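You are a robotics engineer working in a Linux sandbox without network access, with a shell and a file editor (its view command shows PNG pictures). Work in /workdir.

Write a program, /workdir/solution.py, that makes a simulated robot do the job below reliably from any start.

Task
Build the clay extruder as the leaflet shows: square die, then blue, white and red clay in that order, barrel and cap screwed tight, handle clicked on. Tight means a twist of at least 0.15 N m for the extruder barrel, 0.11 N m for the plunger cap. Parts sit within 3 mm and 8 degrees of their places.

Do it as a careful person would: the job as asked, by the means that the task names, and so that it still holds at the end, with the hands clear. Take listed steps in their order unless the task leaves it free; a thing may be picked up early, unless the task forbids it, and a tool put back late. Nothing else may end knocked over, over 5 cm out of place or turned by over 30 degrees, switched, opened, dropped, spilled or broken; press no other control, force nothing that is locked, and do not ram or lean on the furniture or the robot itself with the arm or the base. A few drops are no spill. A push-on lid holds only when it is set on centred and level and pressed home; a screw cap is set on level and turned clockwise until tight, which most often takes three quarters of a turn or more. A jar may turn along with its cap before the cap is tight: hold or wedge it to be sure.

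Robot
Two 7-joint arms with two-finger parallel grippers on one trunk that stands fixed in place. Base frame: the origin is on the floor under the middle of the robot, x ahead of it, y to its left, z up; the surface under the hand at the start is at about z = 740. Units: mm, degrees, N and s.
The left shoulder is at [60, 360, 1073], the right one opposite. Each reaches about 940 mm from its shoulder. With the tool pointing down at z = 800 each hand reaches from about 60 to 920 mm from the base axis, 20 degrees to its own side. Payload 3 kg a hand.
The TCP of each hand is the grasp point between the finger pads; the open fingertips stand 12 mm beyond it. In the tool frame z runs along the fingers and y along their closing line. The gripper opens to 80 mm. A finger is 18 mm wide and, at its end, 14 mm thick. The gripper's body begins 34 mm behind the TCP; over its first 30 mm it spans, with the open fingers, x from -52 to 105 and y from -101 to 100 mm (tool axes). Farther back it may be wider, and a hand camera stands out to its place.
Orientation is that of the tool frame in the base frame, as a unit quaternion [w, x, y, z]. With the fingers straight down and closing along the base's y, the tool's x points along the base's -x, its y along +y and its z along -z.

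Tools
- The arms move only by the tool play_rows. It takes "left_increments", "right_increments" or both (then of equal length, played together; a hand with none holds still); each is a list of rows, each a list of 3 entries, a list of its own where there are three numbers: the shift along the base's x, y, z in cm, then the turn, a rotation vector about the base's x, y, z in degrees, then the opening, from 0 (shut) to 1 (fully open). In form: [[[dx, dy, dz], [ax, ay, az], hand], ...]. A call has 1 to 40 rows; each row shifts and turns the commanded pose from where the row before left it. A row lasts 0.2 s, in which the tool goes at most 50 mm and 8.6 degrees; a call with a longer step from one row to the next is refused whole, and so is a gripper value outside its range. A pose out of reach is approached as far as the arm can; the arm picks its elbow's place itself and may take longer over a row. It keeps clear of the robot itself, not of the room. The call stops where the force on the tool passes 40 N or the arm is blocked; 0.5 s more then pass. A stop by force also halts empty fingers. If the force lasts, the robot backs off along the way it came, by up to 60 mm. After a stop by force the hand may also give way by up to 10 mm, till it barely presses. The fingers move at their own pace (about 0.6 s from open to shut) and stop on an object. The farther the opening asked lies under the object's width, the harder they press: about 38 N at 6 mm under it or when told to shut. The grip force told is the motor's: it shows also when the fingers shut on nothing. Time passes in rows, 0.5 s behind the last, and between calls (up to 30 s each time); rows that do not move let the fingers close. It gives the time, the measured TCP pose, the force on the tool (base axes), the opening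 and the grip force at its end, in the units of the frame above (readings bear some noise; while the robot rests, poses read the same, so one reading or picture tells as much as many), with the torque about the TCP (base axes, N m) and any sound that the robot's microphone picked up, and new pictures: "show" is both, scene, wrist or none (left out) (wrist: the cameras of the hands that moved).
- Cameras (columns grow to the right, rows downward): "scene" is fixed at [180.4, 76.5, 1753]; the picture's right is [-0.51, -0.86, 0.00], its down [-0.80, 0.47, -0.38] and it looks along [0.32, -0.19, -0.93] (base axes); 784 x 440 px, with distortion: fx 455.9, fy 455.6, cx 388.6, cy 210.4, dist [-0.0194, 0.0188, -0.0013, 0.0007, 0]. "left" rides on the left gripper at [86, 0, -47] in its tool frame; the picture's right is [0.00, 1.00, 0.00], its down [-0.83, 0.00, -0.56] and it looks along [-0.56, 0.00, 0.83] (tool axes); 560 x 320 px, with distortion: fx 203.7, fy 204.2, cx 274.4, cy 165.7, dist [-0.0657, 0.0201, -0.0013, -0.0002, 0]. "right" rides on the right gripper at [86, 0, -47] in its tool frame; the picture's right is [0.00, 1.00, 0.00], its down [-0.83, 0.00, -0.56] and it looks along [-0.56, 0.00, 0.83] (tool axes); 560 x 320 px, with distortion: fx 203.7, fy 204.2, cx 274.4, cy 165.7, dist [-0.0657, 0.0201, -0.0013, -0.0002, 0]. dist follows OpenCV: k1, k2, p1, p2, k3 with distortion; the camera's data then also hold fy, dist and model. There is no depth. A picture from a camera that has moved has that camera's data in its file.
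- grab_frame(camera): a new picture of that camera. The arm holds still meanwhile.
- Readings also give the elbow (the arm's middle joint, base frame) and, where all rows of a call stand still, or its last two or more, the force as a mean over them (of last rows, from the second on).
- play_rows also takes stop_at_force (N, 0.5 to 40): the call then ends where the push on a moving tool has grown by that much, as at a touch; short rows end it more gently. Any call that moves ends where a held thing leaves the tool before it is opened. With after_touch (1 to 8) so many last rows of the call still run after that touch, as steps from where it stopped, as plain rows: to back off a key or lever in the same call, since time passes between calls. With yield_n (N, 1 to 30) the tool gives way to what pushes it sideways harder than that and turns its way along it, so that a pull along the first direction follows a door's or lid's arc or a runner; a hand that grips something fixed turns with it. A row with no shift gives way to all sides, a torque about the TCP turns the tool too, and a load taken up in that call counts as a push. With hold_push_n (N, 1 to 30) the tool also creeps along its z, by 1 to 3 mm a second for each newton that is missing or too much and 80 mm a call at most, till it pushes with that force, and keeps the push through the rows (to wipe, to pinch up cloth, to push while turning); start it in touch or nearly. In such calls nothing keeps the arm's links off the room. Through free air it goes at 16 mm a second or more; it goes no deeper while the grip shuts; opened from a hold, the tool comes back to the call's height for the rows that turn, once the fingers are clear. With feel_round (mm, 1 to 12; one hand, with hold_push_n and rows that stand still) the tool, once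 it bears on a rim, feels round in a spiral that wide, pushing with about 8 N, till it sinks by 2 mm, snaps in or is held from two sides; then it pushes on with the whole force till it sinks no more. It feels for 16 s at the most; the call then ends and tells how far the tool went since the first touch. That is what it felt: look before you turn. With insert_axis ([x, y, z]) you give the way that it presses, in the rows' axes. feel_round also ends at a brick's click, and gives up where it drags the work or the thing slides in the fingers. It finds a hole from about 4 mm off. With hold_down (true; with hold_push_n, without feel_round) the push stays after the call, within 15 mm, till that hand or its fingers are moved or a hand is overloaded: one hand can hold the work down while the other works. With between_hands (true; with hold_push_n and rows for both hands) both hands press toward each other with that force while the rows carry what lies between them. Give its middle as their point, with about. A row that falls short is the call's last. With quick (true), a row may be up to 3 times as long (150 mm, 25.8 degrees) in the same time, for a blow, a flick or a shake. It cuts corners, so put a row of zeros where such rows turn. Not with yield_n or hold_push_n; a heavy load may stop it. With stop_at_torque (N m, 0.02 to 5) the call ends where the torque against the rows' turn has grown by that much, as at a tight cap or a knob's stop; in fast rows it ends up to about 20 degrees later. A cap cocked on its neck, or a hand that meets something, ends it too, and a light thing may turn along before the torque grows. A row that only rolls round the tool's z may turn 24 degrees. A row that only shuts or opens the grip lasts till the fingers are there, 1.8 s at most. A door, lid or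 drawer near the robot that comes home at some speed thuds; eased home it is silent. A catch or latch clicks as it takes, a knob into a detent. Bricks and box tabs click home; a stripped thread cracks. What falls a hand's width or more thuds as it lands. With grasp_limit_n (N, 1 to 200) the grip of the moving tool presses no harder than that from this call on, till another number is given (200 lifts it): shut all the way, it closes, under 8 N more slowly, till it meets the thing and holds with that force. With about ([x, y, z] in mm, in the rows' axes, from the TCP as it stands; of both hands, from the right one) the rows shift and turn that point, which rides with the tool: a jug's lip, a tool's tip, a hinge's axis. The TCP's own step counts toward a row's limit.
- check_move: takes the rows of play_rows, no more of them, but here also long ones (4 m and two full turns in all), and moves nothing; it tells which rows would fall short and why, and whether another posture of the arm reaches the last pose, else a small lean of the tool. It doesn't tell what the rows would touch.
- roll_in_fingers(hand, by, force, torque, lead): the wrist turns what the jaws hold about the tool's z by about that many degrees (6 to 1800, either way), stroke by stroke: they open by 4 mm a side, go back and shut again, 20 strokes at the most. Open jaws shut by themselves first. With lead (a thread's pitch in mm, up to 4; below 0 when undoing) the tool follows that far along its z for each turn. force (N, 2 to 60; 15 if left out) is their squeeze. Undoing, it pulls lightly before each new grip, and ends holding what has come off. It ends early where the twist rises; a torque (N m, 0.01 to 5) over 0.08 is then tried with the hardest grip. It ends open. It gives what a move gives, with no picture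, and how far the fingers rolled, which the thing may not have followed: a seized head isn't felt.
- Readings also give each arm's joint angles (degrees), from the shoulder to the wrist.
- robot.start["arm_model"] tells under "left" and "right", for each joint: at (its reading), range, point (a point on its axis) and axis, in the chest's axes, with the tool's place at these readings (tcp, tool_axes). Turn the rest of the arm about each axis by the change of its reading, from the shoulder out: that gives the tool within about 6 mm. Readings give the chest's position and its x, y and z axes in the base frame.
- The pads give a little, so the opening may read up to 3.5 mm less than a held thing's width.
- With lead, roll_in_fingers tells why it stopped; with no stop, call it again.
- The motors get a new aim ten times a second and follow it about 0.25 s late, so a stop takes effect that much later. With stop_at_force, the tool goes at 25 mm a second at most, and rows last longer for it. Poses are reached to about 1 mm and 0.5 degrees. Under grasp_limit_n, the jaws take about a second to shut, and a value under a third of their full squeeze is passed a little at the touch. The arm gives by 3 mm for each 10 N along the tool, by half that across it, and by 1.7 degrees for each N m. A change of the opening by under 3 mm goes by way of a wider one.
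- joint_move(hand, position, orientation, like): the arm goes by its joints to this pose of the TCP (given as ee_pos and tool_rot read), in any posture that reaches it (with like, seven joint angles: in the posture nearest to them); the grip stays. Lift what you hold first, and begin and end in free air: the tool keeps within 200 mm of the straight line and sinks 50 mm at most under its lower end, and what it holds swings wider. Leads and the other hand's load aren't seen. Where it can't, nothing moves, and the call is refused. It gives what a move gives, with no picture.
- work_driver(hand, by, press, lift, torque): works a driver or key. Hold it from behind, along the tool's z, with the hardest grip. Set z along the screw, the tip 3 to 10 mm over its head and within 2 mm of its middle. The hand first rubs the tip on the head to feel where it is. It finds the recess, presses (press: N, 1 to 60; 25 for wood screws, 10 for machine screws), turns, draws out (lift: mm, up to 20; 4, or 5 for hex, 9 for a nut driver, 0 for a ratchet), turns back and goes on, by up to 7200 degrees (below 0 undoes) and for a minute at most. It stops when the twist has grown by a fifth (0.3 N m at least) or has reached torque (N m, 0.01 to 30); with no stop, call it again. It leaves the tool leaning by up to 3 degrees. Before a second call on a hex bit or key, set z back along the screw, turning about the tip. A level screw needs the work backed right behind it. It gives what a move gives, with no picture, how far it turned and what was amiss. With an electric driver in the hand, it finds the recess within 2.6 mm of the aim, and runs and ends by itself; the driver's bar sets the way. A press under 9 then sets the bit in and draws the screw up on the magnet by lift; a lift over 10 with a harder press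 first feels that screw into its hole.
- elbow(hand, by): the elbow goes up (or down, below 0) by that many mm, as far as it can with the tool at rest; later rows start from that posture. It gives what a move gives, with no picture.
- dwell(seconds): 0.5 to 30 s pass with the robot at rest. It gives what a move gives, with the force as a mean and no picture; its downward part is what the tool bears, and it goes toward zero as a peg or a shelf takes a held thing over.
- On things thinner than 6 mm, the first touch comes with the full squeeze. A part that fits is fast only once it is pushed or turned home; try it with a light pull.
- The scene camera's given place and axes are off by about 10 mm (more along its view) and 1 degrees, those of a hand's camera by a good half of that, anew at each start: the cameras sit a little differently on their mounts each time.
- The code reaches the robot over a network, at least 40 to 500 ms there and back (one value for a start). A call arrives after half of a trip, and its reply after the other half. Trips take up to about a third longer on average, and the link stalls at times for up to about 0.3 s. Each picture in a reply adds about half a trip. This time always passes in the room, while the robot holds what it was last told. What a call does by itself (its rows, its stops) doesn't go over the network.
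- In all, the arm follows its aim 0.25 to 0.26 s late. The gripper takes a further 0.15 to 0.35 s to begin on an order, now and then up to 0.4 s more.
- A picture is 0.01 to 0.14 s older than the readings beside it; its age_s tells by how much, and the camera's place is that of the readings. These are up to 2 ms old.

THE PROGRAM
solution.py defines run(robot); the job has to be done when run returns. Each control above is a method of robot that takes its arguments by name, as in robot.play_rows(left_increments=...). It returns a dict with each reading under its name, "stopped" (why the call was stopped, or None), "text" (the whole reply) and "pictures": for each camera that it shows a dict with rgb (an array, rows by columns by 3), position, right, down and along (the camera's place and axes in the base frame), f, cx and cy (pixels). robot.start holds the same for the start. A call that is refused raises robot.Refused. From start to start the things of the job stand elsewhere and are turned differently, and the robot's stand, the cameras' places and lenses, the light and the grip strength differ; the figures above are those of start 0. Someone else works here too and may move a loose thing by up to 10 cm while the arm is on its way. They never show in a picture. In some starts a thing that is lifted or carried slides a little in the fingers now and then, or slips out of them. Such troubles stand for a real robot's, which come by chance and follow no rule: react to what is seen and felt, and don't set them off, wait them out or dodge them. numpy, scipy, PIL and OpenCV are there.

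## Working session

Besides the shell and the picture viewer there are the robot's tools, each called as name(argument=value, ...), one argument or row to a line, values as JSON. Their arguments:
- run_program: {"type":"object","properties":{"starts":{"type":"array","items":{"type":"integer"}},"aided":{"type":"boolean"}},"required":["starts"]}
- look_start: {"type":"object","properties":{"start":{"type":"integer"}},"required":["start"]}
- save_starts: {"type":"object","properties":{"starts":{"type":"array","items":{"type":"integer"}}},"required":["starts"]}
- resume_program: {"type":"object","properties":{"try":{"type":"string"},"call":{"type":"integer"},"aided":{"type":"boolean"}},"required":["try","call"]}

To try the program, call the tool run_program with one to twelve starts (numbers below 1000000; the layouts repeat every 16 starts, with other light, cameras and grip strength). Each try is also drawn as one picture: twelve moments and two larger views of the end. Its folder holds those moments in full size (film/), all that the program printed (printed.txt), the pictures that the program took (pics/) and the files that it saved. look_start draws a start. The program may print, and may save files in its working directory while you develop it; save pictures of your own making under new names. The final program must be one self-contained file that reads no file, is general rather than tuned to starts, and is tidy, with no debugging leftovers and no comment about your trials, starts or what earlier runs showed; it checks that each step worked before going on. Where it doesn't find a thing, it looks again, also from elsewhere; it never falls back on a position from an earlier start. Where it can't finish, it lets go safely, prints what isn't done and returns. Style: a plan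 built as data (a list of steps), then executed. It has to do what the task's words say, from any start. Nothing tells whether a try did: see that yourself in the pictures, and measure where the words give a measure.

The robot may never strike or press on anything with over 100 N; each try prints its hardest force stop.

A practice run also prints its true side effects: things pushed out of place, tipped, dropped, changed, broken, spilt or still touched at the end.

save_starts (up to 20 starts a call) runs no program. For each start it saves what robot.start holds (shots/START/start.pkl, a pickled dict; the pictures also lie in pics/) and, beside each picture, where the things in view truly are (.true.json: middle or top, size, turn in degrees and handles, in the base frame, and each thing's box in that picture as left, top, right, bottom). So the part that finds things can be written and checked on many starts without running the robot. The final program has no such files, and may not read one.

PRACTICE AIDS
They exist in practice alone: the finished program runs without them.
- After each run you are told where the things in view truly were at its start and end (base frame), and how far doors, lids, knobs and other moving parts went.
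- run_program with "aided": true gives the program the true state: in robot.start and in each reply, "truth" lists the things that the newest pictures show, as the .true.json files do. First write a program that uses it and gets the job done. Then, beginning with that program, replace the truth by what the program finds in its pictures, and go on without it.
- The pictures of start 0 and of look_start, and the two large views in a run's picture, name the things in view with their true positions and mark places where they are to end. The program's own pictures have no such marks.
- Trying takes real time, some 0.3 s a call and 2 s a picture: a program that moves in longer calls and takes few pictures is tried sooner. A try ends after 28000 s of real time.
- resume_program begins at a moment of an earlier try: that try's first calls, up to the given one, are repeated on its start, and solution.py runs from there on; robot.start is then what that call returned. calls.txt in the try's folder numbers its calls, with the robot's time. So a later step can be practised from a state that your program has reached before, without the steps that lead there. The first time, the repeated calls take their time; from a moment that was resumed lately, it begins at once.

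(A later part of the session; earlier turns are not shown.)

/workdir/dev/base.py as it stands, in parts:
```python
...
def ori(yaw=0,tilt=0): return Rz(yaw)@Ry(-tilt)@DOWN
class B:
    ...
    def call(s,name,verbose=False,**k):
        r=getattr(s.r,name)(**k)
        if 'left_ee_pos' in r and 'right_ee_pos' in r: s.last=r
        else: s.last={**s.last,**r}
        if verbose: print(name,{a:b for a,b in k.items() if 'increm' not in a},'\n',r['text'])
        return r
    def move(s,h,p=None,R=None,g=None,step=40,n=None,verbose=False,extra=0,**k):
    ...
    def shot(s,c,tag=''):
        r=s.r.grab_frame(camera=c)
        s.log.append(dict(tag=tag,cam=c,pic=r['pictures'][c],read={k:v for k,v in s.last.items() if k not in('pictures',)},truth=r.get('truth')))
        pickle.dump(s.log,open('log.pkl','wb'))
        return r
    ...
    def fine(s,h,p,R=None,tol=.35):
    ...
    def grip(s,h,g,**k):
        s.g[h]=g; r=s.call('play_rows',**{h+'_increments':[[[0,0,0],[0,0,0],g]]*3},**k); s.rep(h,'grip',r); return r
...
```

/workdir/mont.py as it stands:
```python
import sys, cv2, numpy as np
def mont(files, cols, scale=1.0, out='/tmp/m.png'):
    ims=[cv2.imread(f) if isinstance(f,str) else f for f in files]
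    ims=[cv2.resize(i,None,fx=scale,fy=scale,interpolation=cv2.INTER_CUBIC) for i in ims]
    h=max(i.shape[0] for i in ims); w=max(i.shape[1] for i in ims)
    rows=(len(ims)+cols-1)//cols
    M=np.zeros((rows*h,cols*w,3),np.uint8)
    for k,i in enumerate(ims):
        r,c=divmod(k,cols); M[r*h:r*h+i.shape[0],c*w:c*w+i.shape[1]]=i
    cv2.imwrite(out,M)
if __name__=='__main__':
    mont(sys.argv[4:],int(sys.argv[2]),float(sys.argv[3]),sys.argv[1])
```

run_program(
  starts=[0,1,2,3,4,5,6,7],
  aided=true,
)

```text
start 0: the program ran to its end; ended at 25 s after 20 calls; force stops 0; side effects: none; picture: runs/007_start0/film.png
truly, at the start (base frame, mm): square die middle [506.0, 205.0, 761.0], turned -90.0 degrees; clay slug middle [552.0, 22.0, 750.0], turned -46.0 degrees; clay slug middle [671.0, -256.0, 750.0], turned -151.0 degrees; clay slug middle [395.0, -43.0, 750.0], turned -132.0 degrees; extruder barrel middle [586.0, 119.0, 802.0], turned -90.0 degrees; plunger cap middle [612.0, -238.0, 781.0], turned -78.0 degrees; tee handle middle [416.0, -228.0, 750.0], turned -84.0 degrees; small tile middle [525.0, -300.0, 743.0], turned -90.0 degrees; die board middle [546.0, 149.0, 755.0], turned -90.0 degrees; triangle die middle [506.0, 148.0, 761.0], turned -90.0 degrees; round die middle [506.0, 91.0, 761.0], turned -90.0 degrees; leaf rod middle [525.0, 288.0, 763.0], turned -103.0 degrees; leaf rod middle [600.0, 347.0, 763.0], turned -91.0 degrees; leaf rod middle [525.0, 347.0, 763.0], turned -80.0 degrees; filler rod middle [605.0, 406.0, 763.0], turned -90.0 degrees; filler rod middle [525.0, 406.0, 763.0], turned -97.0 degrees
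truly, at the end (base frame, mm): square die middle [506.0, 205.0, 761.0], turned -90.0 degrees; clay slug middle [552.0, 22.0, 750.0], turned -46.0 degrees; clay slug middle [671.0, -256.0, 750.0], turned -151.0 degrees; clay slug middle [395.0, -43.0, 750.0], turned -132.0 degrees; extruder barrel middle [586.0, 119.0, 802.0], turned -90.0 degrees; plunger cap middle [612.0, -238.0, 781.0], turned -78.0 degrees; tee handle middle [416.0, -228.0, 750.0], turned -84.0 degrees; die board middle [546.0, 149.0, 755.0], turned -90.0 degrees; small tile middle [525.0, -300.0, 743.0], turned -90.0 degrees; triangle die middle [506.0, 148.0, 761.0], turned -90.0 degrees; round die middle [506.0, 91.0, 761.0], turned -90.0 degrees; leaf rod middle [600.0, 347.0, 763.0], turned -91.0 degrees; leaf rod middle [525.0, 288.0, 763.0], turned -103.0 degrees; filler rod middle [605.0, 406.0, 763.0], turned -90.0 degrees; leaf rod middle [525.0, 347.0, 763.0], turned -80.0 degrees; leaflet middle [885.0, -185.0, 873.0], turned -86.0 degrees

start 1: the program ran to its end; ended at 22 s after 20 calls; force stops 0; side effects: none; picture: runs/007_start1/film.png
truly, at the start (base frame, mm): square die middle [571.0, 251.0, 761.0], turned -89.0 degrees; clay slug middle [553.0, -64.0, 753.0], turned -156.0 degrees; clay slug middle [717.0, -77.0, 750.0], turned -53.0 degrees; clay slug middle [641.0, -130.0, 750.0], turned -26.0 degrees; extruder barrel middle [653.0, 166.0, 802.0], turned -89.0 degrees; plunger cap middle [569.0, 69.0, 781.0], turned -80.0 degrees; tee handle middle [677.0, -283.0, 750.0], turned 167.0 degrees; small tile middle [575.0, -250.0, 743.0], turned -90.0 degrees; triangle die middle [573.0, 194.0, 761.0], turned -89.0 degrees; round die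 middle [574.0, 137.0, 761.0], turned -89.0 degrees; die board middle [613.0, 195.0, 755.0], turned -89.0 degrees; leaf rod middle [575.0, 338.0, 763.0], turned -103.0 degrees; leaf rod middle [575.0, 397.0, 763.0], turned -80.0 degrees; leaf rod middle [650.0, 397.0, 763.0], turned -91.0 degrees; filler rod middle [575.0, 456.0, 763.0], turned -97.0 degrees
truly, at the end (base frame, mm): square die middle [571.0, 251.0, 761.0], turned -89.0 degrees; clay slug middle [553.0, -64.0, 753.0], turned -156.0 degrees; clay slug middle [717.0, -77.0, 750.0], turned -53.0 degrees; clay slug middle [641.0, -130.0, 750.0], turned -26.0 degrees; extruder barrel middle [653.0, 166.0, 802.0], turned -89.0 degrees; plunger cap middle [569.0, 69.0, 781.0], turned -80.0 degrees; tee handle middle [677.0, -283.0, 750.0], turned 167.0 degrees; leaflet middle [895.0, 61.0, 873.0], turned -96.0 degrees; round die middle [574.0, 137.0, 761.0], turned -89.0 degrees; die board middle [613.0, 195.0, 755.0], turned -89.0 degrees; triangle die middle [573.0, 194.0, 761.0], turned -89.0 degrees; small tile middle [575.0, -250.0, 743.0], turned -90.0 degrees; leaf rod middle [650.0, 397.0, 763.0], turned -91.0 degrees; filler rod middle [655.0, 456.0, 763.0], turned -90.0 degrees

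start 2: the program ran to its end; ended at 24 s after 20 calls; force stops 0; side effects: none; picture: runs/007_start2/film.png
truly, at the start (base frame, mm): square die middle [574.0, 191.0, 761.0], turned -77.0 degrees; clay slug middle [825.0, 7.0, 750.0], turned 45.0 degrees; clay slug middle [896.0, -370.0, 750.0], turned -145.0 degrees; clay slug middle [765.0, -186.0, 750.0], turned 93.0 degrees; extruder barrel middle [672.0, 125.0, 802.0], turned -77.0 degrees; plunger cap middle [825.0, -123.0, 781.0], turned 5.0 degrees; tee handle middle [702.0, -99.0, 750.0], turned -17.0 degrees; triangle die middle [587.0, 136.0, 761.0], turned -77.0 degrees; round die middle [600.0, 80.0, 761.0], turned -77.0 degrees; die board middle [626.0, 145.0, 755.0], turned -77.0 degrees; leaf rod middle [675.0, 338.0, 763.0], turned -103.0 degrees; leaf rod middle [675.0, 397.0, 763.0], turned -80.0 degrees; small tile middle [675.0, -250.0, 743.0], turned -90.0 degrees; leaf rod middle [750.0, 397.0, 763.0], turned -91.0 degrees; filler rod middle [675.0, 456.0, 763.0], turned -97.0 degrees; clay work tile middle [715.0, 455.0, 743.0], turned -90.0 degrees
truly, at the end (base frame, mm): square die middle [574.0, 191.0, 761.0], turned -77.0 degrees; clay slug middle [825.0, 7.0, 750.0], turned 45.0 degrees; clay slug middle [896.0, -370.0, 750.0], turned -145.0 degrees; clay slug middle [765.0, -186.0, 750.0], turned 93.0 degrees; extruder barrel middle [672.0, 125.0, 802.0], turned -77.0 degrees; plunger cap middle [825.0, -123.0, 781.0], turned 5.0 degrees; tee handle middle [702.0, -99.0, 750.0], turned -17.0 degrees; die board middle [626.0, 145.0, 755.0], turned -77.0 degrees; round die middle [600.0, 80.0, 761.0], turned -77.0 degrees; triangle die middle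 [587.0, 136.0, 761.0], turned -77.0 degrees; leaf rod middle [675.0, 338.0, 763.0], turned -103.0 degrees; leaf rod middle [750.0, 397.0, 763.0], turned -91.0 degrees; leaf rod middle [675.0, 397.0, 763.0], turned -80.0 degrees; leaflet middle [1026.0, -61.0, 873.0], turned -82.0 degrees; filler rod middle [755.0, 456.0, 763.0], turned -90.0 degrees; small tile middle [675.0, -250.0, 743.0], turned -90.0 degrees

start 3: the program ran to its end; ended at 23 s after 20 calls; force stops 0; side effects: none; picture: runs/007_start3/film.png
truly, at the start (base frame, mm): square die middle [521.0, 237.0, 761.0], turned -91.0 degrees; clay slug middle [691.0, -20.0, 750.0], turned 89.0 degrees; clay slug middle [628.0, -122.0, 750.0], turned 104.0 degrees; clay slug middle [674.0, -108.0, 750.0], turned 56.0 degrees; extruder barrel middle [600.0, 149.0, 802.0], turned -91.0 degrees; plunger cap middle [502.0, -99.0, 781.0], turned -97.0 degrees; tee handle middle [664.0, -188.0, 750.0], turned 54.0 degrees; triangle die middle [520.0, 180.0, 761.0], turned -91.0 degrees; leaf rod middle [575.0, 338.0, 763.0], turned -103.0 degrees; small tile middle [575.0, -250.0, 743.0], turned -90.0 degrees; die board middle [560.0, 179.0, 755.0], turned -91.0 degrees; round die middle [520.0, 123.0, 761.0], turned -91.0 degrees; leaf rod middle [575.0, 397.0, 763.0], turned -80.0 degrees; leaf rod middle [650.0, 397.0, 763.0], turned -91.0 degrees; filler rod middle [575.0, 456.0, 763.0], turned -97.0 degrees; filler rod middle [655.0, 456.0, 763.0], turned -90.0 degrees
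truly, at the end (base frame, mm): square die middle [521.0, 237.0, 761.0], turned -91.0 degrees; clay slug middle [691.0, -20.0, 750.0], turned 89.0 degrees; clay slug middle [628.0, -122.0, 750.0], turned 104.0 degrees; clay slug middle [674.0, -108.0, 750.0], turned 56.0 degrees; extruder barrel middle [600.0, 149.0, 802.0], turned -91.0 degrees; plunger cap middle [502.0, -99.0, 781.0], turned -97.0 degrees; tee handle middle [664.0, -188.0, 750.0], turned 54.0 degrees; leaflet middle [856.0, 37.0, 873.0], turned -96.0 degrees; die board middle [560.0, 179.0, 755.0], turned -91.0 degrees; round die middle [520.0, 123.0, 761.0], turned -91.0 degrees; triangle die middle [520.0, 180.0, 761.0], turned -91.0 degrees; small tile middle [575.0, -250.0, 743.0], turned -90.0 degrees; leaf rod middle [575.0, 338.0, 763.0], turned -103.0 degrees; leaf rod middle [650.0, 397.0, 763.0], turned -91.0 degrees; leaf rod middle [575.0, 397.0, 763.0], turned -80.0 degrees; filler rod middle [655.0, 456.0, 763.0], turned -90.0 degrees

start 4: the program ran to its end; ended at 24 s after 20 calls; force stops 0; side effects: none; picture: runs/007_start4/film.png
truly, at the start (base frame, mm): square die middle [642.0, 211.0, 761.0], turned -91.0 degrees; clay slug middle [503.0, -187.0, 750.0], turned -69.0 degrees; clay slug middle [446.0, -328.0, 750.0], turned -7.0 degrees; clay slug middle [594.0, -9.0, 750.0], turned -10.0 degrees; extruder barrel middle [720.0, 123.0, 802.0], turned -91.0 degrees; plunger cap middle [562.0, -62.0, 781.0], turned 54.0 degrees; tee handle middle [708.0, -456.0, 750.0], turned 111.0 degrees; small tile middle [625.0, -300.0, 743.0], turned -90.0 degrees; round die middle [640.0, 97.0, 761.0], turned -91.0 degrees; triangle die middle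 [641.0, 154.0, 761.0], turned -91.0 degrees; die board middle [681.0, 153.0, 755.0], turned -91.0 degrees; leaf rod middle [625.0, 288.0, 763.0], turned -103.0 degrees; leaf rod middle [625.0, 347.0, 763.0], turned -80.0 degrees; leaf rod middle [700.0, 347.0, 763.0], turned -91.0 degrees
truly, at the end (base frame, mm): square die middle [642.0, 211.0, 761.0], turned -91.0 degrees; clay slug middle [503.0, -187.0, 750.0], turned -69.0 degrees; clay slug middle [446.0, -328.0, 750.0], turned -7.0 degrees; clay slug middle [594.0, -9.0, 750.0], turned -10.0 degrees; extruder barrel middle [720.0, 123.0, 802.0], turned -91.0 degrees; plunger cap middle [562.0, -62.0, 781.0], turned 54.0 degrees; tee handle middle [708.0, -456.0, 750.0], turned 111.0 degrees; triangle die middle [641.0, 154.0, 761.0], turned -91.0 degrees; round die middle [640.0, 97.0, 761.0], turned -91.0 degrees; die board middle [681.0, 153.0, 755.0], turned -91.0 degrees; leaf rod middle [625.0, 288.0, 763.0], turned -103.0 degrees; leaf rod middle [700.0, 347.0, 763.0], turned -91.0 degrees; leaf rod middle [625.0, 347.0, 763.0], turned -80.0 degrees; small tile middle [625.0, -300.0, 743.0], turned -90.0 degrees; filler rod middle [705.0, 406.0, 763.0], turned -90.0 degrees; filler rod middle [625.0, 406.0, 763.0], turned -97.0 degrees

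start 5: the program ran to its end; ended at 28 s after 20 calls; force stops 0; side effects: none; picture: runs/007_start5/film.png
truly, at the start (base frame, mm): square die middle [574.0, 220.0, 761.0], turned -96.0 degrees; clay slug middle [754.0, -46.0, 750.0], turned -73.0 degrees; clay slug middle [728.0, -156.0, 750.0], turned -28.0 degrees; clay slug middle [488.0, -331.0, 750.0], turned -32.0 degrees; extruder barrel middle [644.0, 124.0, 802.0], turned -96.0 degrees; plunger cap middle [481.0, -55.0, 781.0], turned 35.0 degrees; tee handle middle [457.0, -263.0, 750.0], turned 137.0 degrees; triangle die middle [568.0, 163.0, 761.0], turned -96.0 degrees; round die middle [562.0, 106.0, 761.0], turned -96.0 degrees; die board middle [608.0, 159.0, 755.0], turned -96.0 degrees; leaf rod middle [575.0, 338.0, 763.0], turned -103.0 degrees; small tile middle [575.0, -250.0, 743.0], turned -90.0 degrees; leaf rod middle [575.0, 397.0, 763.0], turned -80.0 degrees; leaf rod middle [650.0, 397.0, 763.0], turned -91.0 degrees; filler rod middle [575.0, 456.0, 763.0], turned -97.0 degrees; filler rod middle [655.0, 456.0, 763.0], turned -90.0 degrees
truly, at the end (base frame, mm): square die middle [574.0, 220.0, 761.0], turned -96.0 degrees; clay slug middle [754.0, -46.0, 750.0], turned -73.0 degrees; clay slug middle [728.0, -156.0, 750.0], turned -28.0 degrees; clay slug middle [488.0, -331.0, 750.0], turned -32.0 degrees; extruder barrel middle [644.0, 124.0, 802.0], turned -96.0 degrees; plunger cap middle [481.0, -55.0, 781.0], turned 35.0 degrees; tee handle middle [457.0, -263.0, 750.0], turned 137.0 degrees; leaflet middle [940.0, 71.0, 873.0], turned -87.0 degrees; die board middle [608.0, 159.0, 755.0], turned -96.0 degrees; triangle die middle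 [568.0, 163.0, 761.0], turned -96.0 degrees; round die middle [562.0, 106.0, 761.0], turned -96.0 degrees; leaf rod middle [575.0, 338.0, 763.0], turned -103.0 degrees; small tile middle [575.0, -250.0, 743.0], turned -90.0 degrees; leaf rod middle [650.0, 397.0, 763.0], turned -91.0 degrees; leaf rod middle [575.0, 397.0, 763.0], turned -80.0 degrees; filler rod middle [655.0, 456.0, 763.0], turned -90.0 degrees

start 6: the program ran to its end; ended at 20 s after 20 calls; force stops 0; side effects: none; picture: runs/007_start6/film.png
truly, at the start (base frame, mm): square die middle [643.0, 189.0, 761.0], turned -79.0 degrees; clay slug middle [479.0, -43.0, 750.0], turned 1.0 degrees; clay slug middle [614.0, -120.0, 756.0], turned 98.0 degrees; clay slug middle [486.0, -376.0, 750.0], turned 150.0 degrees; extruder barrel middle [738.0, 119.0, 802.0], turned -79.0 degrees; plunger cap middle [581.0, -15.0, 781.0], turned -91.0 degrees; tee handle middle [767.0, -171.0, 750.0], turned 103.0 degrees; leaf rod middle [625.0, 338.0, 763.0], turned -103.0 degrees; triangle die middle [654.0, 133.0, 761.0], turned -79.0 degrees; leaf rod middle [625.0, 397.0, 763.0], turned -80.0 degrees; leaf rod middle [700.0, 397.0, 763.0], turned -91.0 degrees; die board middle [693.0, 141.0, 755.0], turned -79.0 degrees; round die middle [665.0, 77.0, 761.0], turned -79.0 degrees; small tile middle [622.0, -211.0, 743.0], turned -96.0 degrees; filler rod middle [625.0, 456.0, 763.0], turned -97.0 degrees; filler rod middle [705.0, 456.0, 763.0], turned -90.0 degrees
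truly, at the end (base frame, mm): square die middle [643.0, 189.0, 761.0], turned -79.0 degrees; clay slug middle [479.0, -43.0, 750.0], turned 1.0 degrees; clay slug middle [614.0, -120.0, 756.0], turned 98.0 degrees; clay slug middle [486.0, -376.0, 750.0], turned 150.0 degrees; extruder barrel middle [738.0, 119.0, 802.0], turned -79.0 degrees; plunger cap middle [581.0, -15.0, 781.0], turned -91.0 degrees; tee handle middle [767.0, -171.0, 750.0], turned 103.0 degrees; triangle die middle [654.0, 133.0, 761.0], turned -79.0 degrees; round die middle [665.0, 77.0, 761.0], turned -79.0 degrees; die board middle [693.0, 141.0, 755.0], turned -79.0 degrees; leaflet middle [934.0, -33.0, 873.0], turned -91.0 degrees; leaf rod middle [625.0, 338.0, 763.0], turned -103.0 degrees; leaf rod middle [700.0, 397.0, 763.0], turned -91.0 degrees; leaf rod middle [625.0, 397.0, 763.0], turned -80.0 degrees; small tile middle [622.0, -211.0, 743.0], turned -96.0 degrees; filler rod middle [705.0, 456.0, 763.0], turned -90.0 degrees

start 7: the program ran to its end; ended at 27 s after 20 calls; force stops 0; side effects: none; picture: runs/007_start7/film.png
truly, at the start (base frame, mm): square die middle [763.0, 162.0, 761.0], turned -102.0 degrees; clay slug middle [844.0, -220.0, 750.0], turned 9.0 degrees; clay slug middle [840.0, -290.0, 750.0], turned -153.0 degrees; clay slug middle [811.0, -388.0, 750.0], turned 142.0 degrees; extruder barrel middle [824.0, 61.0, 802.0], turned -102.0 degrees; plunger cap middle [862.0, -70.0, 781.0], turned 33.0 degrees; tee handle middle [668.0, -70.0, 750.0], turned 136.0 degrees; leaf rod middle [725.0, 238.0, 763.0], turned -103.0 degrees; triangle die middle [752.0, 106.0, 761.0], turned -102.0 degrees; round die middle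 [740.0, 50.0, 761.0], turned -102.0 degrees; leaf rod middle [725.0, 297.0, 763.0], turned -80.0 degrees; die board middle [791.0, 98.0, 755.0], turned -102.0 degrees; leaf rod middle [800.0, 297.0, 763.0], turned -91.0 degrees; filler rod middle [725.0, 356.0, 763.0], turned -97.0 degrees; clay work tile middle [765.0, 355.0, 743.0], turned -90.0 degrees; filler rod middle [805.0, 356.0, 763.0], turned -90.0 degrees
truly, at the end (base frame, mm): square die middle [763.0, 162.0, 761.0], turned -102.0 degrees; clay slug middle [844.0, -220.0, 750.0], turned 9.0 degrees; clay slug middle [840.0, -290.0, 750.0], turned -153.0 degrees; clay slug middle [811.0, -388.0, 750.0], turned 142.0 degrees; extruder barrel middle [824.0, 61.0, 802.0], turned -102.0 degrees; plunger cap middle [862.0, -70.0, 781.0], turned 33.0 degrees; tee handle middle [668.0, -70.0, 750.0], turned 136.0 degrees; triangle die middle [752.0, 106.0, 761.0], turned -102.0 degrees; round die middle [740.0, 50.0, 761.0], turned -102.0 degrees; leaf rod middle [725.0, 238.0, 763.0], turned -103.0 degrees; die board middle [791.0, 98.0, 755.0], turned -102.0 degrees; leaf rod middle [725.0, 297.0, 763.0], turned -80.0 degrees; leaf rod middle [800.0, 297.0, 763.0], turned -91.0 degrees; filler rod middle [725.0, 356.0, 763.0], turned -97.0 degrees; filler rod middle [805.0, 356.0, 763.0], turned -90.0 degrees; clay work tile middle [765.0, 355.0, 743.0], turned -90.0 degrees
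```

```bash
cd /workdir
python3 - <<'E'
import pickle,cv2,sys
from mont import mont
ims=[]
for s,ks in ((7,(2,3,4)),(6,(4,5,7)),(1,(3,4,8))):
    L=pickle.load(open(f'runs/007_start{s}/log.pkl','rb'))
    ims+=[L[k]['pic']['rgb'][::-1,::-1,::-1] for k in ks]
mont(ims,3,1,'/tmp/a.png')
E
```

```text
(no output)
```

View /tmp/a.png

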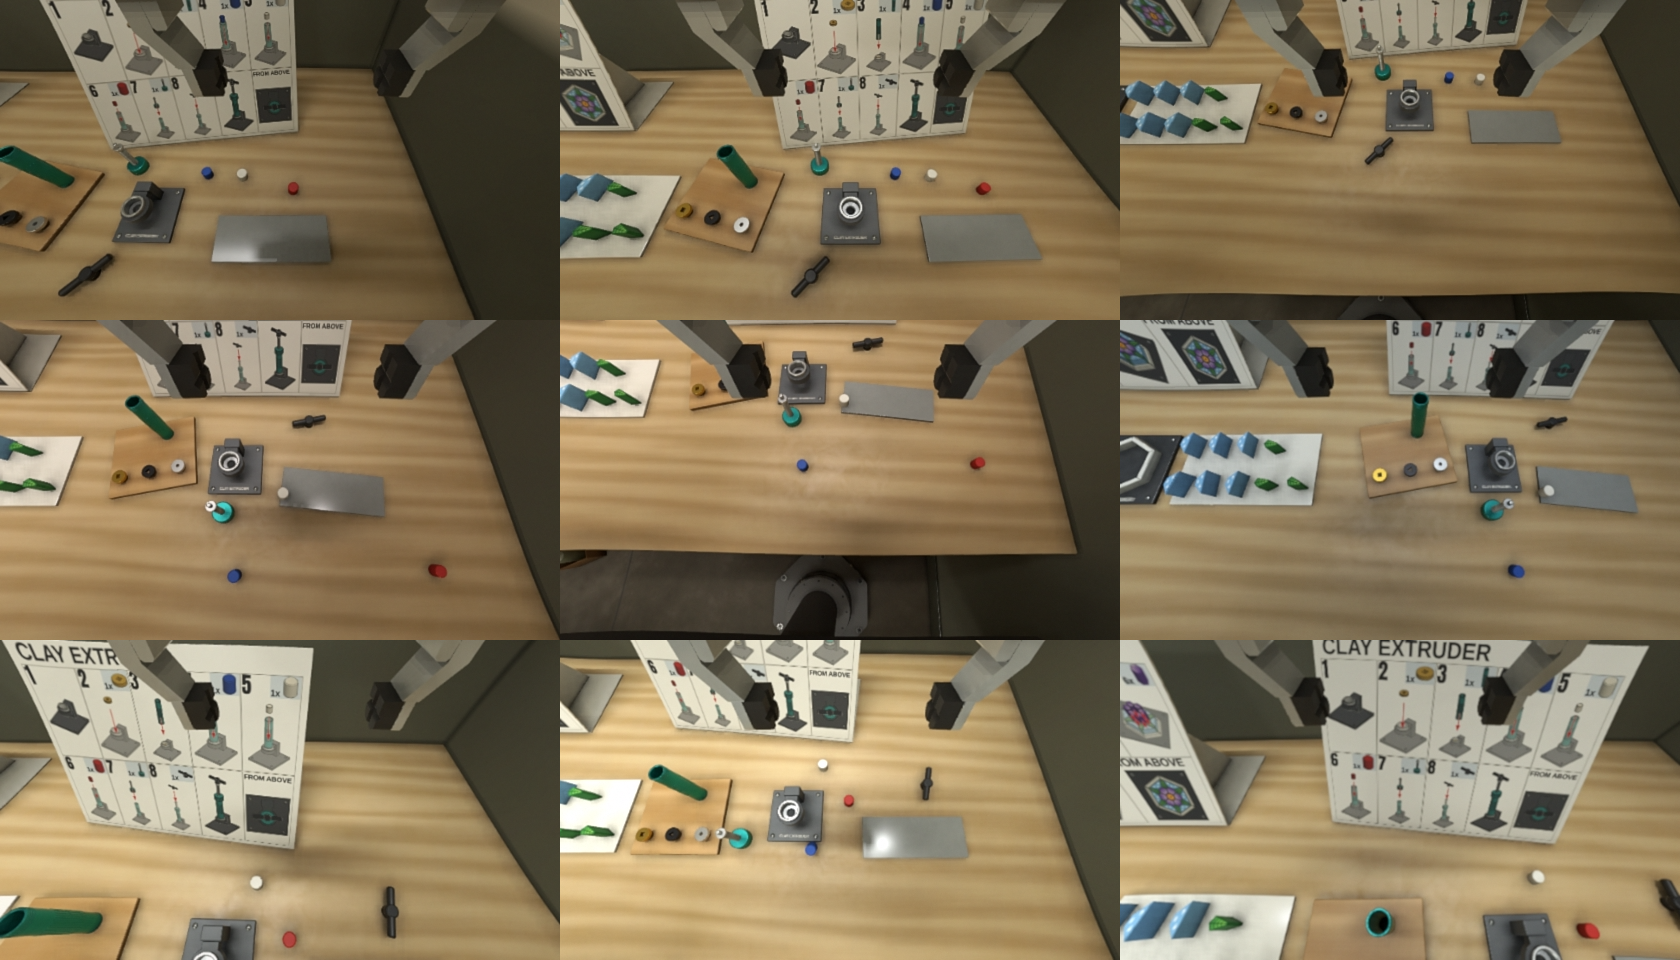

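```bash
cd /workdir; cat > dev/m5.py <<'E'
import pickle,cv2,numpy as np,json
def proj(pic,P):
    R=np.array([pic['right'],pic['down'],pic['along']])
    X=(np.atleast_2d(P)-pic['position'])@R.T
    x,y=X[:,0]/X[:,2],X[:,1]/X[:,2];k1,k2,p1,p2,k3=pic['dist'];r=x*x+y*y;s=1+k1*r+k2*r*r
    return np.c_[pic['f']*(x*s+2*p1*x*y+p2*(r+2*x*x))+pic['cx'],pic['fy']*(y*s+p1*(r+2*y*y)+2*p2*x*y)+pic['cy']]
D={}
def feats(rgb):
    l=np.log(rgb.astype('f4')+6); return np.dstack([l.mean(2),l[...,0]-l[...,1],l[...,2]-l[...,1]])
V=[(l['pic'],l['truth']) for s in range(8) for l in pickle.load(open(f'runs/007_start{s}/log.pkl','rb'))]
for s in range(16):
    st=pickle.load(open(f'shots/{s}/start.pkl','rb'))
    V+=[(st['pictures'][c],json.load(open(f'shots/{s}/pics/000_{c}.true.json'))['things']) for c in('left','right')]
for pic,tr in V:
    F=feats(pic['rgb']); w=(F[...,1]>.08)&(F[...,2]<-.25)&(F[...,0]>np.percentile(F[...,0],30)); W=np.median(F[w],0); F=F-W
    D.setdefault('WOODREF',[]).append(W)
    X,Y=np.meshgrid(np.arange(330,430,10),np.arange(0,150,10)); u=proj(pic,np.c_[X.ravel(),Y.ravel(),X.ravel()*0+740]).round().astype(int)
    for p in u:
        if 3<p[0]<556 and 3<p[1]<220: D.setdefault('wood',[]).append(F[p[1],p[0]])
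    for t in tr:
        c=np.array(t['centre']);n=t['name']
        if n=='plunger cap': c=c+[-11,0,-26]
        if 'die' in n: c=c+[0,8,3]
        p=proj(pic,c)[0].round().astype(int)
        if not(3<p[0]<556 and 3<p[1]<222): continue
        f=F[p[1],p[0]]
        if n=='clay slug': n='red' if f[1]>.5 else 'blue' if f[2]>.9 else 'white'
        if n=='leaflet': continue
        D.setdefault(n,[]).append(f)
for n,v in D.items():
    v=np.array(v);print(f'{n:16s}',len(v),' | '.join(' '.join(f'{x:5.2f}' for x in np.percentile(v[:,k],[2,15,50,85,98])) for k in range(3)))
E
python3 dev/m5.py
```

```text
WOODREF          104  4.52  4.61  4.75  4.90  5.04 |  0.14  0.15  0.20  0.25  0.26 | -0.44 -0.42 -0.40 -0.35 -0.29
wood             5421 -1.59 -0.74 -0.04  0.08  0.16 | -0.09 -0.03 -0.00  0.02  0.04 | -0.08 -0.04 -0.00  0.06  0.16
blue             38 -1.00 -0.73 -0.44 -0.30 -0.23 | -0.64 -0.62 -0.59 -0.50 -0.47 |  0.90  0.91  0.95  0.97  0.99
red              50 -1.47 -1.17 -0.64 -0.46 -0.34 |  0.59  0.70  0.92  1.10  1.28 | -0.20  0.00  0.14  0.25  0.27
tee handle       72 -1.63 -1.16 -0.89 -0.61 -0.01 | -0.18 -0.16 -0.11 -0.02  0.03 | -0.03  0.08  0.26  0.32  0.35
small tile       66 -0.37 -0.15 -0.04  0.07  0.55 | -0.19 -0.18 -0.17 -0.16 -0.15 |  0.26  0.27  0.28  0.30  0.33
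white            105 -1.03 -0.32  0.20  0.46  0.57 | -0.50 -0.26 -0.13 -0.02  0.28 | -0.00  0.04  0.24  0.69  0.90
plunger cap      62 -1.12 -0.99 -0.63 -0.09  0.10 | -1.49 -1.37 -1.25 -0.48  0.09 | -0.23  0.09  0.24  0.30  0.33
square die       51 -0.67 -0.27  0.04  0.31  0.43 | -0.13 -0.03  0.01  0.06  0.12 | -0.78 -0.47 -0.28  0.01  0.23
extruder barrel  57 -2.74 -1.09 -1.00 -0.90 -0.41 | -1.29 -1.18 -1.02 -0.58 -0.07 | -0.14 -0.11 -0.06  0.02  0.27
leaf rod         124 -1.19 -1.06 -0.79 -0.29  0.39 | -0.94 -0.83 -0.70 -0.46 -0.17 | -0.55 -0.43 -0.32 -0.12  0.28
filler rod       54 -0.54 -0.52 -0.35  0.18  0.37 | -0.53 -0.51 -0.48 -0.45 -0.36 |  0.41  0.43  0.46  0.49  0.50
clay work tile   11 -0.65  0.33  0.36  0.46  0.51 | -0.72 -0.17 -0.17 -0.15 -0.15 | -0.27  0.26  0.27  0.29  0.29
triangle die     47 -1.43 -0.89 -0.47 -0.12  0.09 | -0.17 -0.15 -0.07  0.06  0.11 | -0.16 -0.06  0.22  0.32  0.37
round die        46 -0.29 -0.13  0.25  0.64  0.76 | -0.21 -0.19 -0.16  0.04  0.07 | -0.07 -0.00  0.30  0.34  0.36
die board        39 -0.26 -0.17 -0.08 -0.02  0.02 |  0.04  0.05  0.07  0.09  0.11 | -0.15 -0.12 -0.03  0.03  0.05
```

```bash
cd /workdir
grep -n roll runs/006_start0/calls.txt
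cat > dev/e7.py <<'E'
def run(robot):
    b=B(robot); h='left' if robot.start['t']<200 else 'right'
    b.grip(h,0); out=[]
    R0=b.R(h)
    for i in range(26):
        a=-.5 if i<6 else -2 if i<14 else -6
        r=b.call('play_rows',**{h+'_increments':[[[0,0,0],[0,0,a/2],0]]*2+[[[0,0,0],[0,0,0],0]]*5})
        out.append((round(float(Rot.from_matrix(b.R(h)@R0.T).as_rotvec(degrees=True)[2]),1),r[h+'_ft_torque'][2],r.get('heard','')))
    print(out); b.tr(h,'barrel' if h=='left' else 'cap')
E
cat dev/base.py dev/e7.py > solution.py
```

```text
67:67 155.2 s roll_in_fingers
193:193 368.6 s roll_in_fingers
```

resume_program(
  try="005_start0",
  call=68,
  aided=true,
)

```text
start 0: the program ran to its end; ended at 214 s after 28 calls; force stops 0; side effects: extruder barrel is still touched; picture: runs/008_start0/film.png
truly, at the start (base frame, mm): square die middle [506.0, 205.0, 761.0], turned -90.0 degrees; clay slug middle [552.0, 22.0, 750.0], turned -46.0 degrees; clay slug middle [671.0, -256.0, 750.0], turned -151.0 degrees; clay slug middle [395.0, -43.0, 750.0], turned -132.0 degrees; extruder barrel middle [586.0, 119.0, 802.0], turned -90.0 degrees; plunger cap middle [612.0, -238.0, 781.0], turned -78.0 degrees; tee handle middle [416.0, -228.0, 750.0], turned -84.0 degrees; small tile middle [525.0, -300.0, 743.0], turned -90.0 degrees; die board middle [546.0, 149.0, 755.0], turned -90.0 degrees; triangle die middle [506.0, 148.0, 761.0], turned -90.0 degrees; round die middle [506.0, 91.0, 761.0], turned -90.0 degrees; leaf rod middle [525.0, 288.0, 763.0], turned -103.0 degrees; leaf rod middle [600.0, 347.0, 763.0], turned -91.0 degrees; leaf rod middle [525.0, 347.0, 763.0], turned -80.0 degrees; filler rod middle [605.0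, 406.0, 763.0], turned -90.0 degrees; filler rod middle [525.0, 406.0, 763.0], turned -97.0 degrees
truly, at the end (base frame, mm): clay slug middle [552.0, 22.0, 750.0], turned -46.0 degrees; clay slug middle [671.0, -256.0, 750.0], turned -151.0 degrees; clay slug middle [395.0, -43.0, 750.0], turned -132.0 degrees; extruder barrel middle [560.0, -80.0, 840.0], turned -52.0 degrees; plunger cap middle [612.0, -238.0, 781.0], turned -78.0 degrees; tee handle middle [416.0, -228.0, 750.0], turned -84.0 degrees; round die middle [506.0, 92.0, 761.0], turned -90.0 degrees; triangle die middle [506.0, 149.0, 761.0], turned -90.0 degrees; die board middle [546.0, 149.0, 755.0], turned -90.0 degrees; small tile middle [525.0, -300.0, 743.0], turned -90.0 degrees; leaflet middle [885.0, -185.0, 873.0], turned -86.0 degrees; leaf rod middle [525.0, 288.0, 763.0], turned -103.0 degrees; leaf rod middle [525.0, 347.0, 763.0], turned -80.0 degrees; leaf rod middle [600.0, 347.0, 763.0], turned -91.0 degrees
grip [558.1 -79.7 879.2] [-0.001, 1.0, 0.008, 0.004] F [-0.3, -0.2, -0.2] T [0.02, -0.03, -0.01] w 25.4 37.5 None {'t': 157.2}
[(-0.3, 0.07, ''), (-0.7, 0.14, ''), (-1.1, 0.13, ''), (-1.8, 0.13, ''), (-2.2, 0.15, ''), (-2.7, 0.15, ''), (-4.7, 0.19, ''), (-6.5, 0.23, ''), (-8.6, 0.23, ''), (-10.7, 0.21, ''), (-12.5, 0.14, ''), (-14.7, 0.21, ''), (-16.8, 0.18, ''), (-19.0, 0.15, ''), (-24.5, 0.32, ''), (-30.5, 0.34, ''), (-36.6, 0.29, ''), (-42.6, 0.15, ''), (-48.8, 0.05, ''), (-54.3, 0.39, ''), (-60.2, 0.34, ''), (-66.3, 0.23, ''), (-72.8, 0.1, ''), (-78.3, 0.32, ''), (-84.1, 0.35, ''), (-90.3, 0.3, '')]
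  TRUTH [('extruder barrel', [560.0, -80.0, 840.0], -52.0, 0)]
```

```bash
cd /workdir; cat > dev/e8.py <<'E'
def run(robot):
    b=B(robot); h='right'; C=np.array([560,-79.8])
    def yaw():
        r=b.shot(h); return [(t['name'][-3:],t['yaw']) for t in r['truth'] if t['name'] in('plunger cap','extruder barrel')]
    def test(tag,steps):
        b.grip(h,0); R0=b.R(h); out=[]
        for a in steps:
            r=b.call('play_rows',**{h+'_increments':[[[0,0,0],[0,0,a/4],0]]*4+[[[0,0,0],[0,0,0],0]]*3})
            out.append((round(float(Rot.from_matrix(b.R(h)@R0.T).as_rotvec(degrees=True)[2]),1),r[h+'_ft_torque'][2],r.get('heard',''),[y for _,y in yaw()]))
        print(tag,out); b.grip(h,.7)
    print(yaw(),b.p(h),b.R(h).round(2).tolist())
    test('rod',[-2,-2,-4,-4,-8,-8])
    b.move(h,[*C,1010]); b.move(h,[*C,1010],ori(0)); b.fine(h,[*C,959],ori(0))
    test('collar',[-2,-2,-4,-4,-8,-8])
    b.move(h,[*C,1010]); b.move(h,[C[0]+70,C[1],1010],ori(20,-45)); b.move(h,[C[0]+70,C[1]+25,940],ori(20,-45)); b.fine(h,[C[0]+2,C[1]+1,895],ori(20,-45))
    test('body',[-2]*8+[-4]*8)
E
cat dev/base.py dev/e8.py > solution.py; grep -n -A1 '^roll' runs/006_start0/printed.txt | cut -c1-100; sed -n 193p runs/006_start0/calls.txt
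```

```text
64:roll [560.1 -79.7 940.5] [0.007, 0.566, 0.825, -0.005] F [0.2, 0.5, -0.2] T [0.0, -0.03, -0.03] w
65-  TRUTH [('plunger cap', [560.0, -80.0, 925.0], 34.0, 0)]
193 368.6 s roll_in_fingers
```

resume_program(
  try="006_start0",
  call=194,
  aided=true,
)

```text
start 0: the program ran to its end; ended at 472 s after 78 calls; force stops 9, the hardest at 60 N; side effects: none; picture: runs/009_start0/film.png
truly, at the start (base frame, mm): square die middle [506.0, 205.0, 761.0], turned -90.0 degrees; clay slug middle [552.0, 22.0, 750.0], turned -46.0 degrees; clay slug middle [671.0, -256.0, 750.0], turned -151.0 degrees; clay slug middle [395.0, -43.0, 750.0], turned -132.0 degrees; extruder barrel middle [586.0, 119.0, 802.0], turned -90.0 degrees; plunger cap middle [612.0, -238.0, 781.0], turned -78.0 degrees; tee handle middle [416.0, -228.0, 750.0], turned -84.0 degrees; small tile middle [525.0, -300.0, 743.0], turned -90.0 degrees; die board middle [546.0, 149.0, 755.0], turned -90.0 degrees; triangle die middle [506.0, 148.0, 761.0], turned -90.0 degrees; round die middle [506.0, 91.0, 761.0], turned -90.0 degrees; leaf rod middle [525.0, 288.0, 763.0], turned -103.0 degrees; leaf rod middle [600.0, 347.0, 763.0], turned -91.0 degrees; leaf rod middle [525.0, 347.0, 763.0], turned -80.0 degrees; filler rod middle [605.0, 406.0, 763.0], turned -90.0 degrees; filler rod middle [525.0, 406.0, 763.0], turned -97.0 degrees
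truly, at the end (base frame, mm): clay slug middle [554.0, 20.0, 750.0], turned -43.0 degrees; clay slug middle [560.0, -80.0, 798.0], turned -139.0 degrees; clay slug middle [559.0, -79.0, 818.0], turned 139.0 degrees; extruder barrel middle [560.0, -80.0, 840.0], turned -42.0 degrees; plunger cap middle [560.0, -80.0, 925.0], turned -70.0 degrees; tee handle middle [416.0, -228.0, 750.0], turned -84.0 degrees; round die middle [506.0, 92.0, 761.0], turned -90.0 degrees; small tile middle [525.0, -300.0, 743.0], turned -90.0 degrees; triangle die middle [506.0, 149.0, 761.0], turned -90.0 degrees; die board middle [546.0, 149.0, 755.0], turned -90.0 degrees; leaf rod middle [525.0, 347.0, 763.0], turned -80.0 degrees; leaf rod middle [525.0, 288.0, 763.0], turned -103.0 degrees; filler rod middle [525.0, 406.0, 763.0], turned -97.0 degrees; leaf rod middle [600.0, 347.0, 763.0], turned -91.0 degrees; clay work tile middle [565.0, 405.0, 743.0], turned -90.0 degrees; leaflet middle [885.0, -185.0, 873.0], turned -86.0 degrees
 '', [-41.0, 30.0]), (-8.4, 0.01, '', [-41.0, 25.0]), (-12.1, -0.04, '', [-41.0, 22.0]), (-20.3, 0.0, '', [-41.0, 13.0]), (-28.3, -0.02, '', [-41.0, 5.0])]
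grip [559.7 -79.7 940.6] [0.006, 0.75, 0.661, -0.005] F [0.3, 0.5, 0.4] T [0.03, 0.0, 0.03] w 55.5 0.0 None {'t': 387.9, 'stops so far': '9, the hardest at 60 N'}
move right [ 560.   -79.8 1010. ] got [ 559.9  -78.9 1009.2] err [-0.1  0.9 -0.8] [ 0.24 -0.1   0.  ] F [0.2, 0.4, -0.3] w 55.5 t 389.8 None
move right [ 560.   -79.8 1010. ] got [ 559.9  -80.5 1011.4] err [-0.1 -0.7  1.4] [-0.23 -0.34  0.34] F [0.9, 0.3, -0.6] w 55.5 t 393.1 None
fine 3 [-0.1 -0.1  0.1]
grip [559.9 -79.8 959. ] [-0.001, -0.001, 1.0, 0.001] F [-0.1, 1.2, 0.2] T [0.02, 0.01, 0.03] w 14.3 37.6 None {'t': 398.6, 'stops so far': '9, the hardest at 60 N'}
collar [(-2.3, -0.02, '', [-41.0, 3.0]), (-4.0, 0.06, '', [-41.0, 1.0]), (-8.1, 0.01, '', [-41.0, -3.0]), (-12.4, -0.02, '', [-41.0, -7.0]), (-20.3, -0.02, '', [-41.0, -15.0]), (-28.0, -0.01, '', [-41.0, -23.0])]
grip [559.7 -79.6 959. ] [0.0, 0.241, 0.971, 0.001] F [0.7, 0.1, 0.3] T [-0.02, 0.01, -0.02] w 56.3 0.0 None {'t': 414.9, 'stops so far': '9, the hardest at 60 N'}
move right [ 560.   -79.8 1010. ] got [ 562.2  -80.5 1011. ] err [ 2.2 -0.7  1. ] [0. 0. 0.] F [0.5, 0.1, -0.5] w 56.3 t 416.1 None
move right [ 630.   -79.8 1010. ] got [ 623.5  -79.4 1008.5] err [-6.5  0.4 -1.5] [-0.36 -2.74 -2.47] F [0.6, -0.9, -0.6] w 56.3 t 418.7 None
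move right [630.  -54.8 940. ] got [623.3 -75.8 997.5] err [ -6.7 -21.   57.5] [-0.47 -2.35 -1.96] F [0.3, -0.2, 0.2] w 56.3 t 420.1 None
fine 6 [ 0.1  0.5 -0.1]
grip [562.1 -78.9 894.9] [-0.377, -0.16, 0.91, -0.067] F [-0.2, -0.8, 0.2] T [0.04, 0.03, 0.02] w 35.2 38.2 None {'t': 430.1, 'stops so far': '9, the hardest at 60 N'}
body [(-1.9, 0.0, '', [-41.0, -24.0]), (-3.8, 0.06, '', [-41.0, -26.0]), (-5.9, 0.03, '', [-41.0, -28.0]), (-7.7, 0.02, '', [-41.0, -30.0]), (-9.8, 0.03, '', [-41.0, -32.0]), (-11.7, 0.04, '', [-41.0, -34.0]), (-13.8, 0.01, '', [-41.0, -36.0]), (-15.8, 0.04, '', [-41.0, -38.0]), (-19.8, 0.05, '', [-41.0, -43.0]), (-23.7, 0.0, '', [-41.0, -46.0]), (-27.7, 0.02, '', [-41.0, -50.0]), (-32.0, 0.03, '', [-41.0, -55.0]), (-35.6, 0.08, '', [-41.0, -58.0]), (-39.7, 0.09, '', [-41.0, -62.0]), (-43.6, 0.07, '', [-41.0, -66.0]), (-47.6, 0.1, '', [-42.0, -70.0])]
grip [562.1 -80.9 894.6] [-0.372, 0.222, 0.897, 0.091] F [0.3, -0.1, -0.3] T [-0.01, -0.03, -0.06] w 56.6 0.0 None {'t': 471.5, 'stops so far': '9, the hardest at 60 N'}
```

```bash
cd /workdir; d=$(ls -d runs/* | tail -1); grep  '^rod\|^collar\|^body\|^\[' $d/printed.txt | sed "s/'', //g"
```

```text
[('rel', -41.0), ('cap', 34.0)] [559.7 -79.8 940.7] [[-0.36, 0.93, 0.01], [0.93, 0.36, -0.02], [-0.02, -0.0, -1.0]]
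rod [(-2.1, 0.05, [-41.0, 32.0]), (-4.0, 0.02, [-41.0, 30.0]), (-8.4, 0.01, [-41.0, 25.0]), (-12.1, -0.04, [-41.0, 22.0]), (-20.3, 0.0, [-41.0, 13.0]), (-28.3, -0.02, [-41.0, 5.0])]
collar [(-2.3, -0.02, [-41.0, 3.0]), (-4.0, 0.06, [-41.0, 1.0]), (-8.1, 0.01, [-41.0, -3.0]), (-12.4, -0.02, [-41.0, -7.0]), (-20.3, -0.02, [-41.0, -15.0]), (-28.0, -0.01, [-41.0, -23.0])]
body [(-1.9, 0.0, [-41.0, -24.0]), (-3.8, 0.06, [-41.0, -26.0]), (-5.9, 0.03, [-41.0, -28.0]), (-7.7, 0.02, [-41.0, -30.0]), (-9.8, 0.03, [-41.0, -32.0]), (-11.7, 0.04, [-41.0, -34.0]), (-13.8, 0.01, [-41.0, -36.0]), (-15.8, 0.04, [-41.0, -38.0]), (-19.8, 0.05, [-41.0, -43.0]), (-23.7, 0.0, [-41.0, -46.0]), (-27.7, 0.02, [-41.0, -50.0]), (-32.0, 0.03, [-41.0, -55.0]), (-35.6, 0.08, [-41.0, -58.0]), (-39.7, 0.09, [-41.0, -62.0]), (-43.6, 0.07, [-41.0, -66.0]), (-47.6, 0.1, [-42.0, -70.0])]
```

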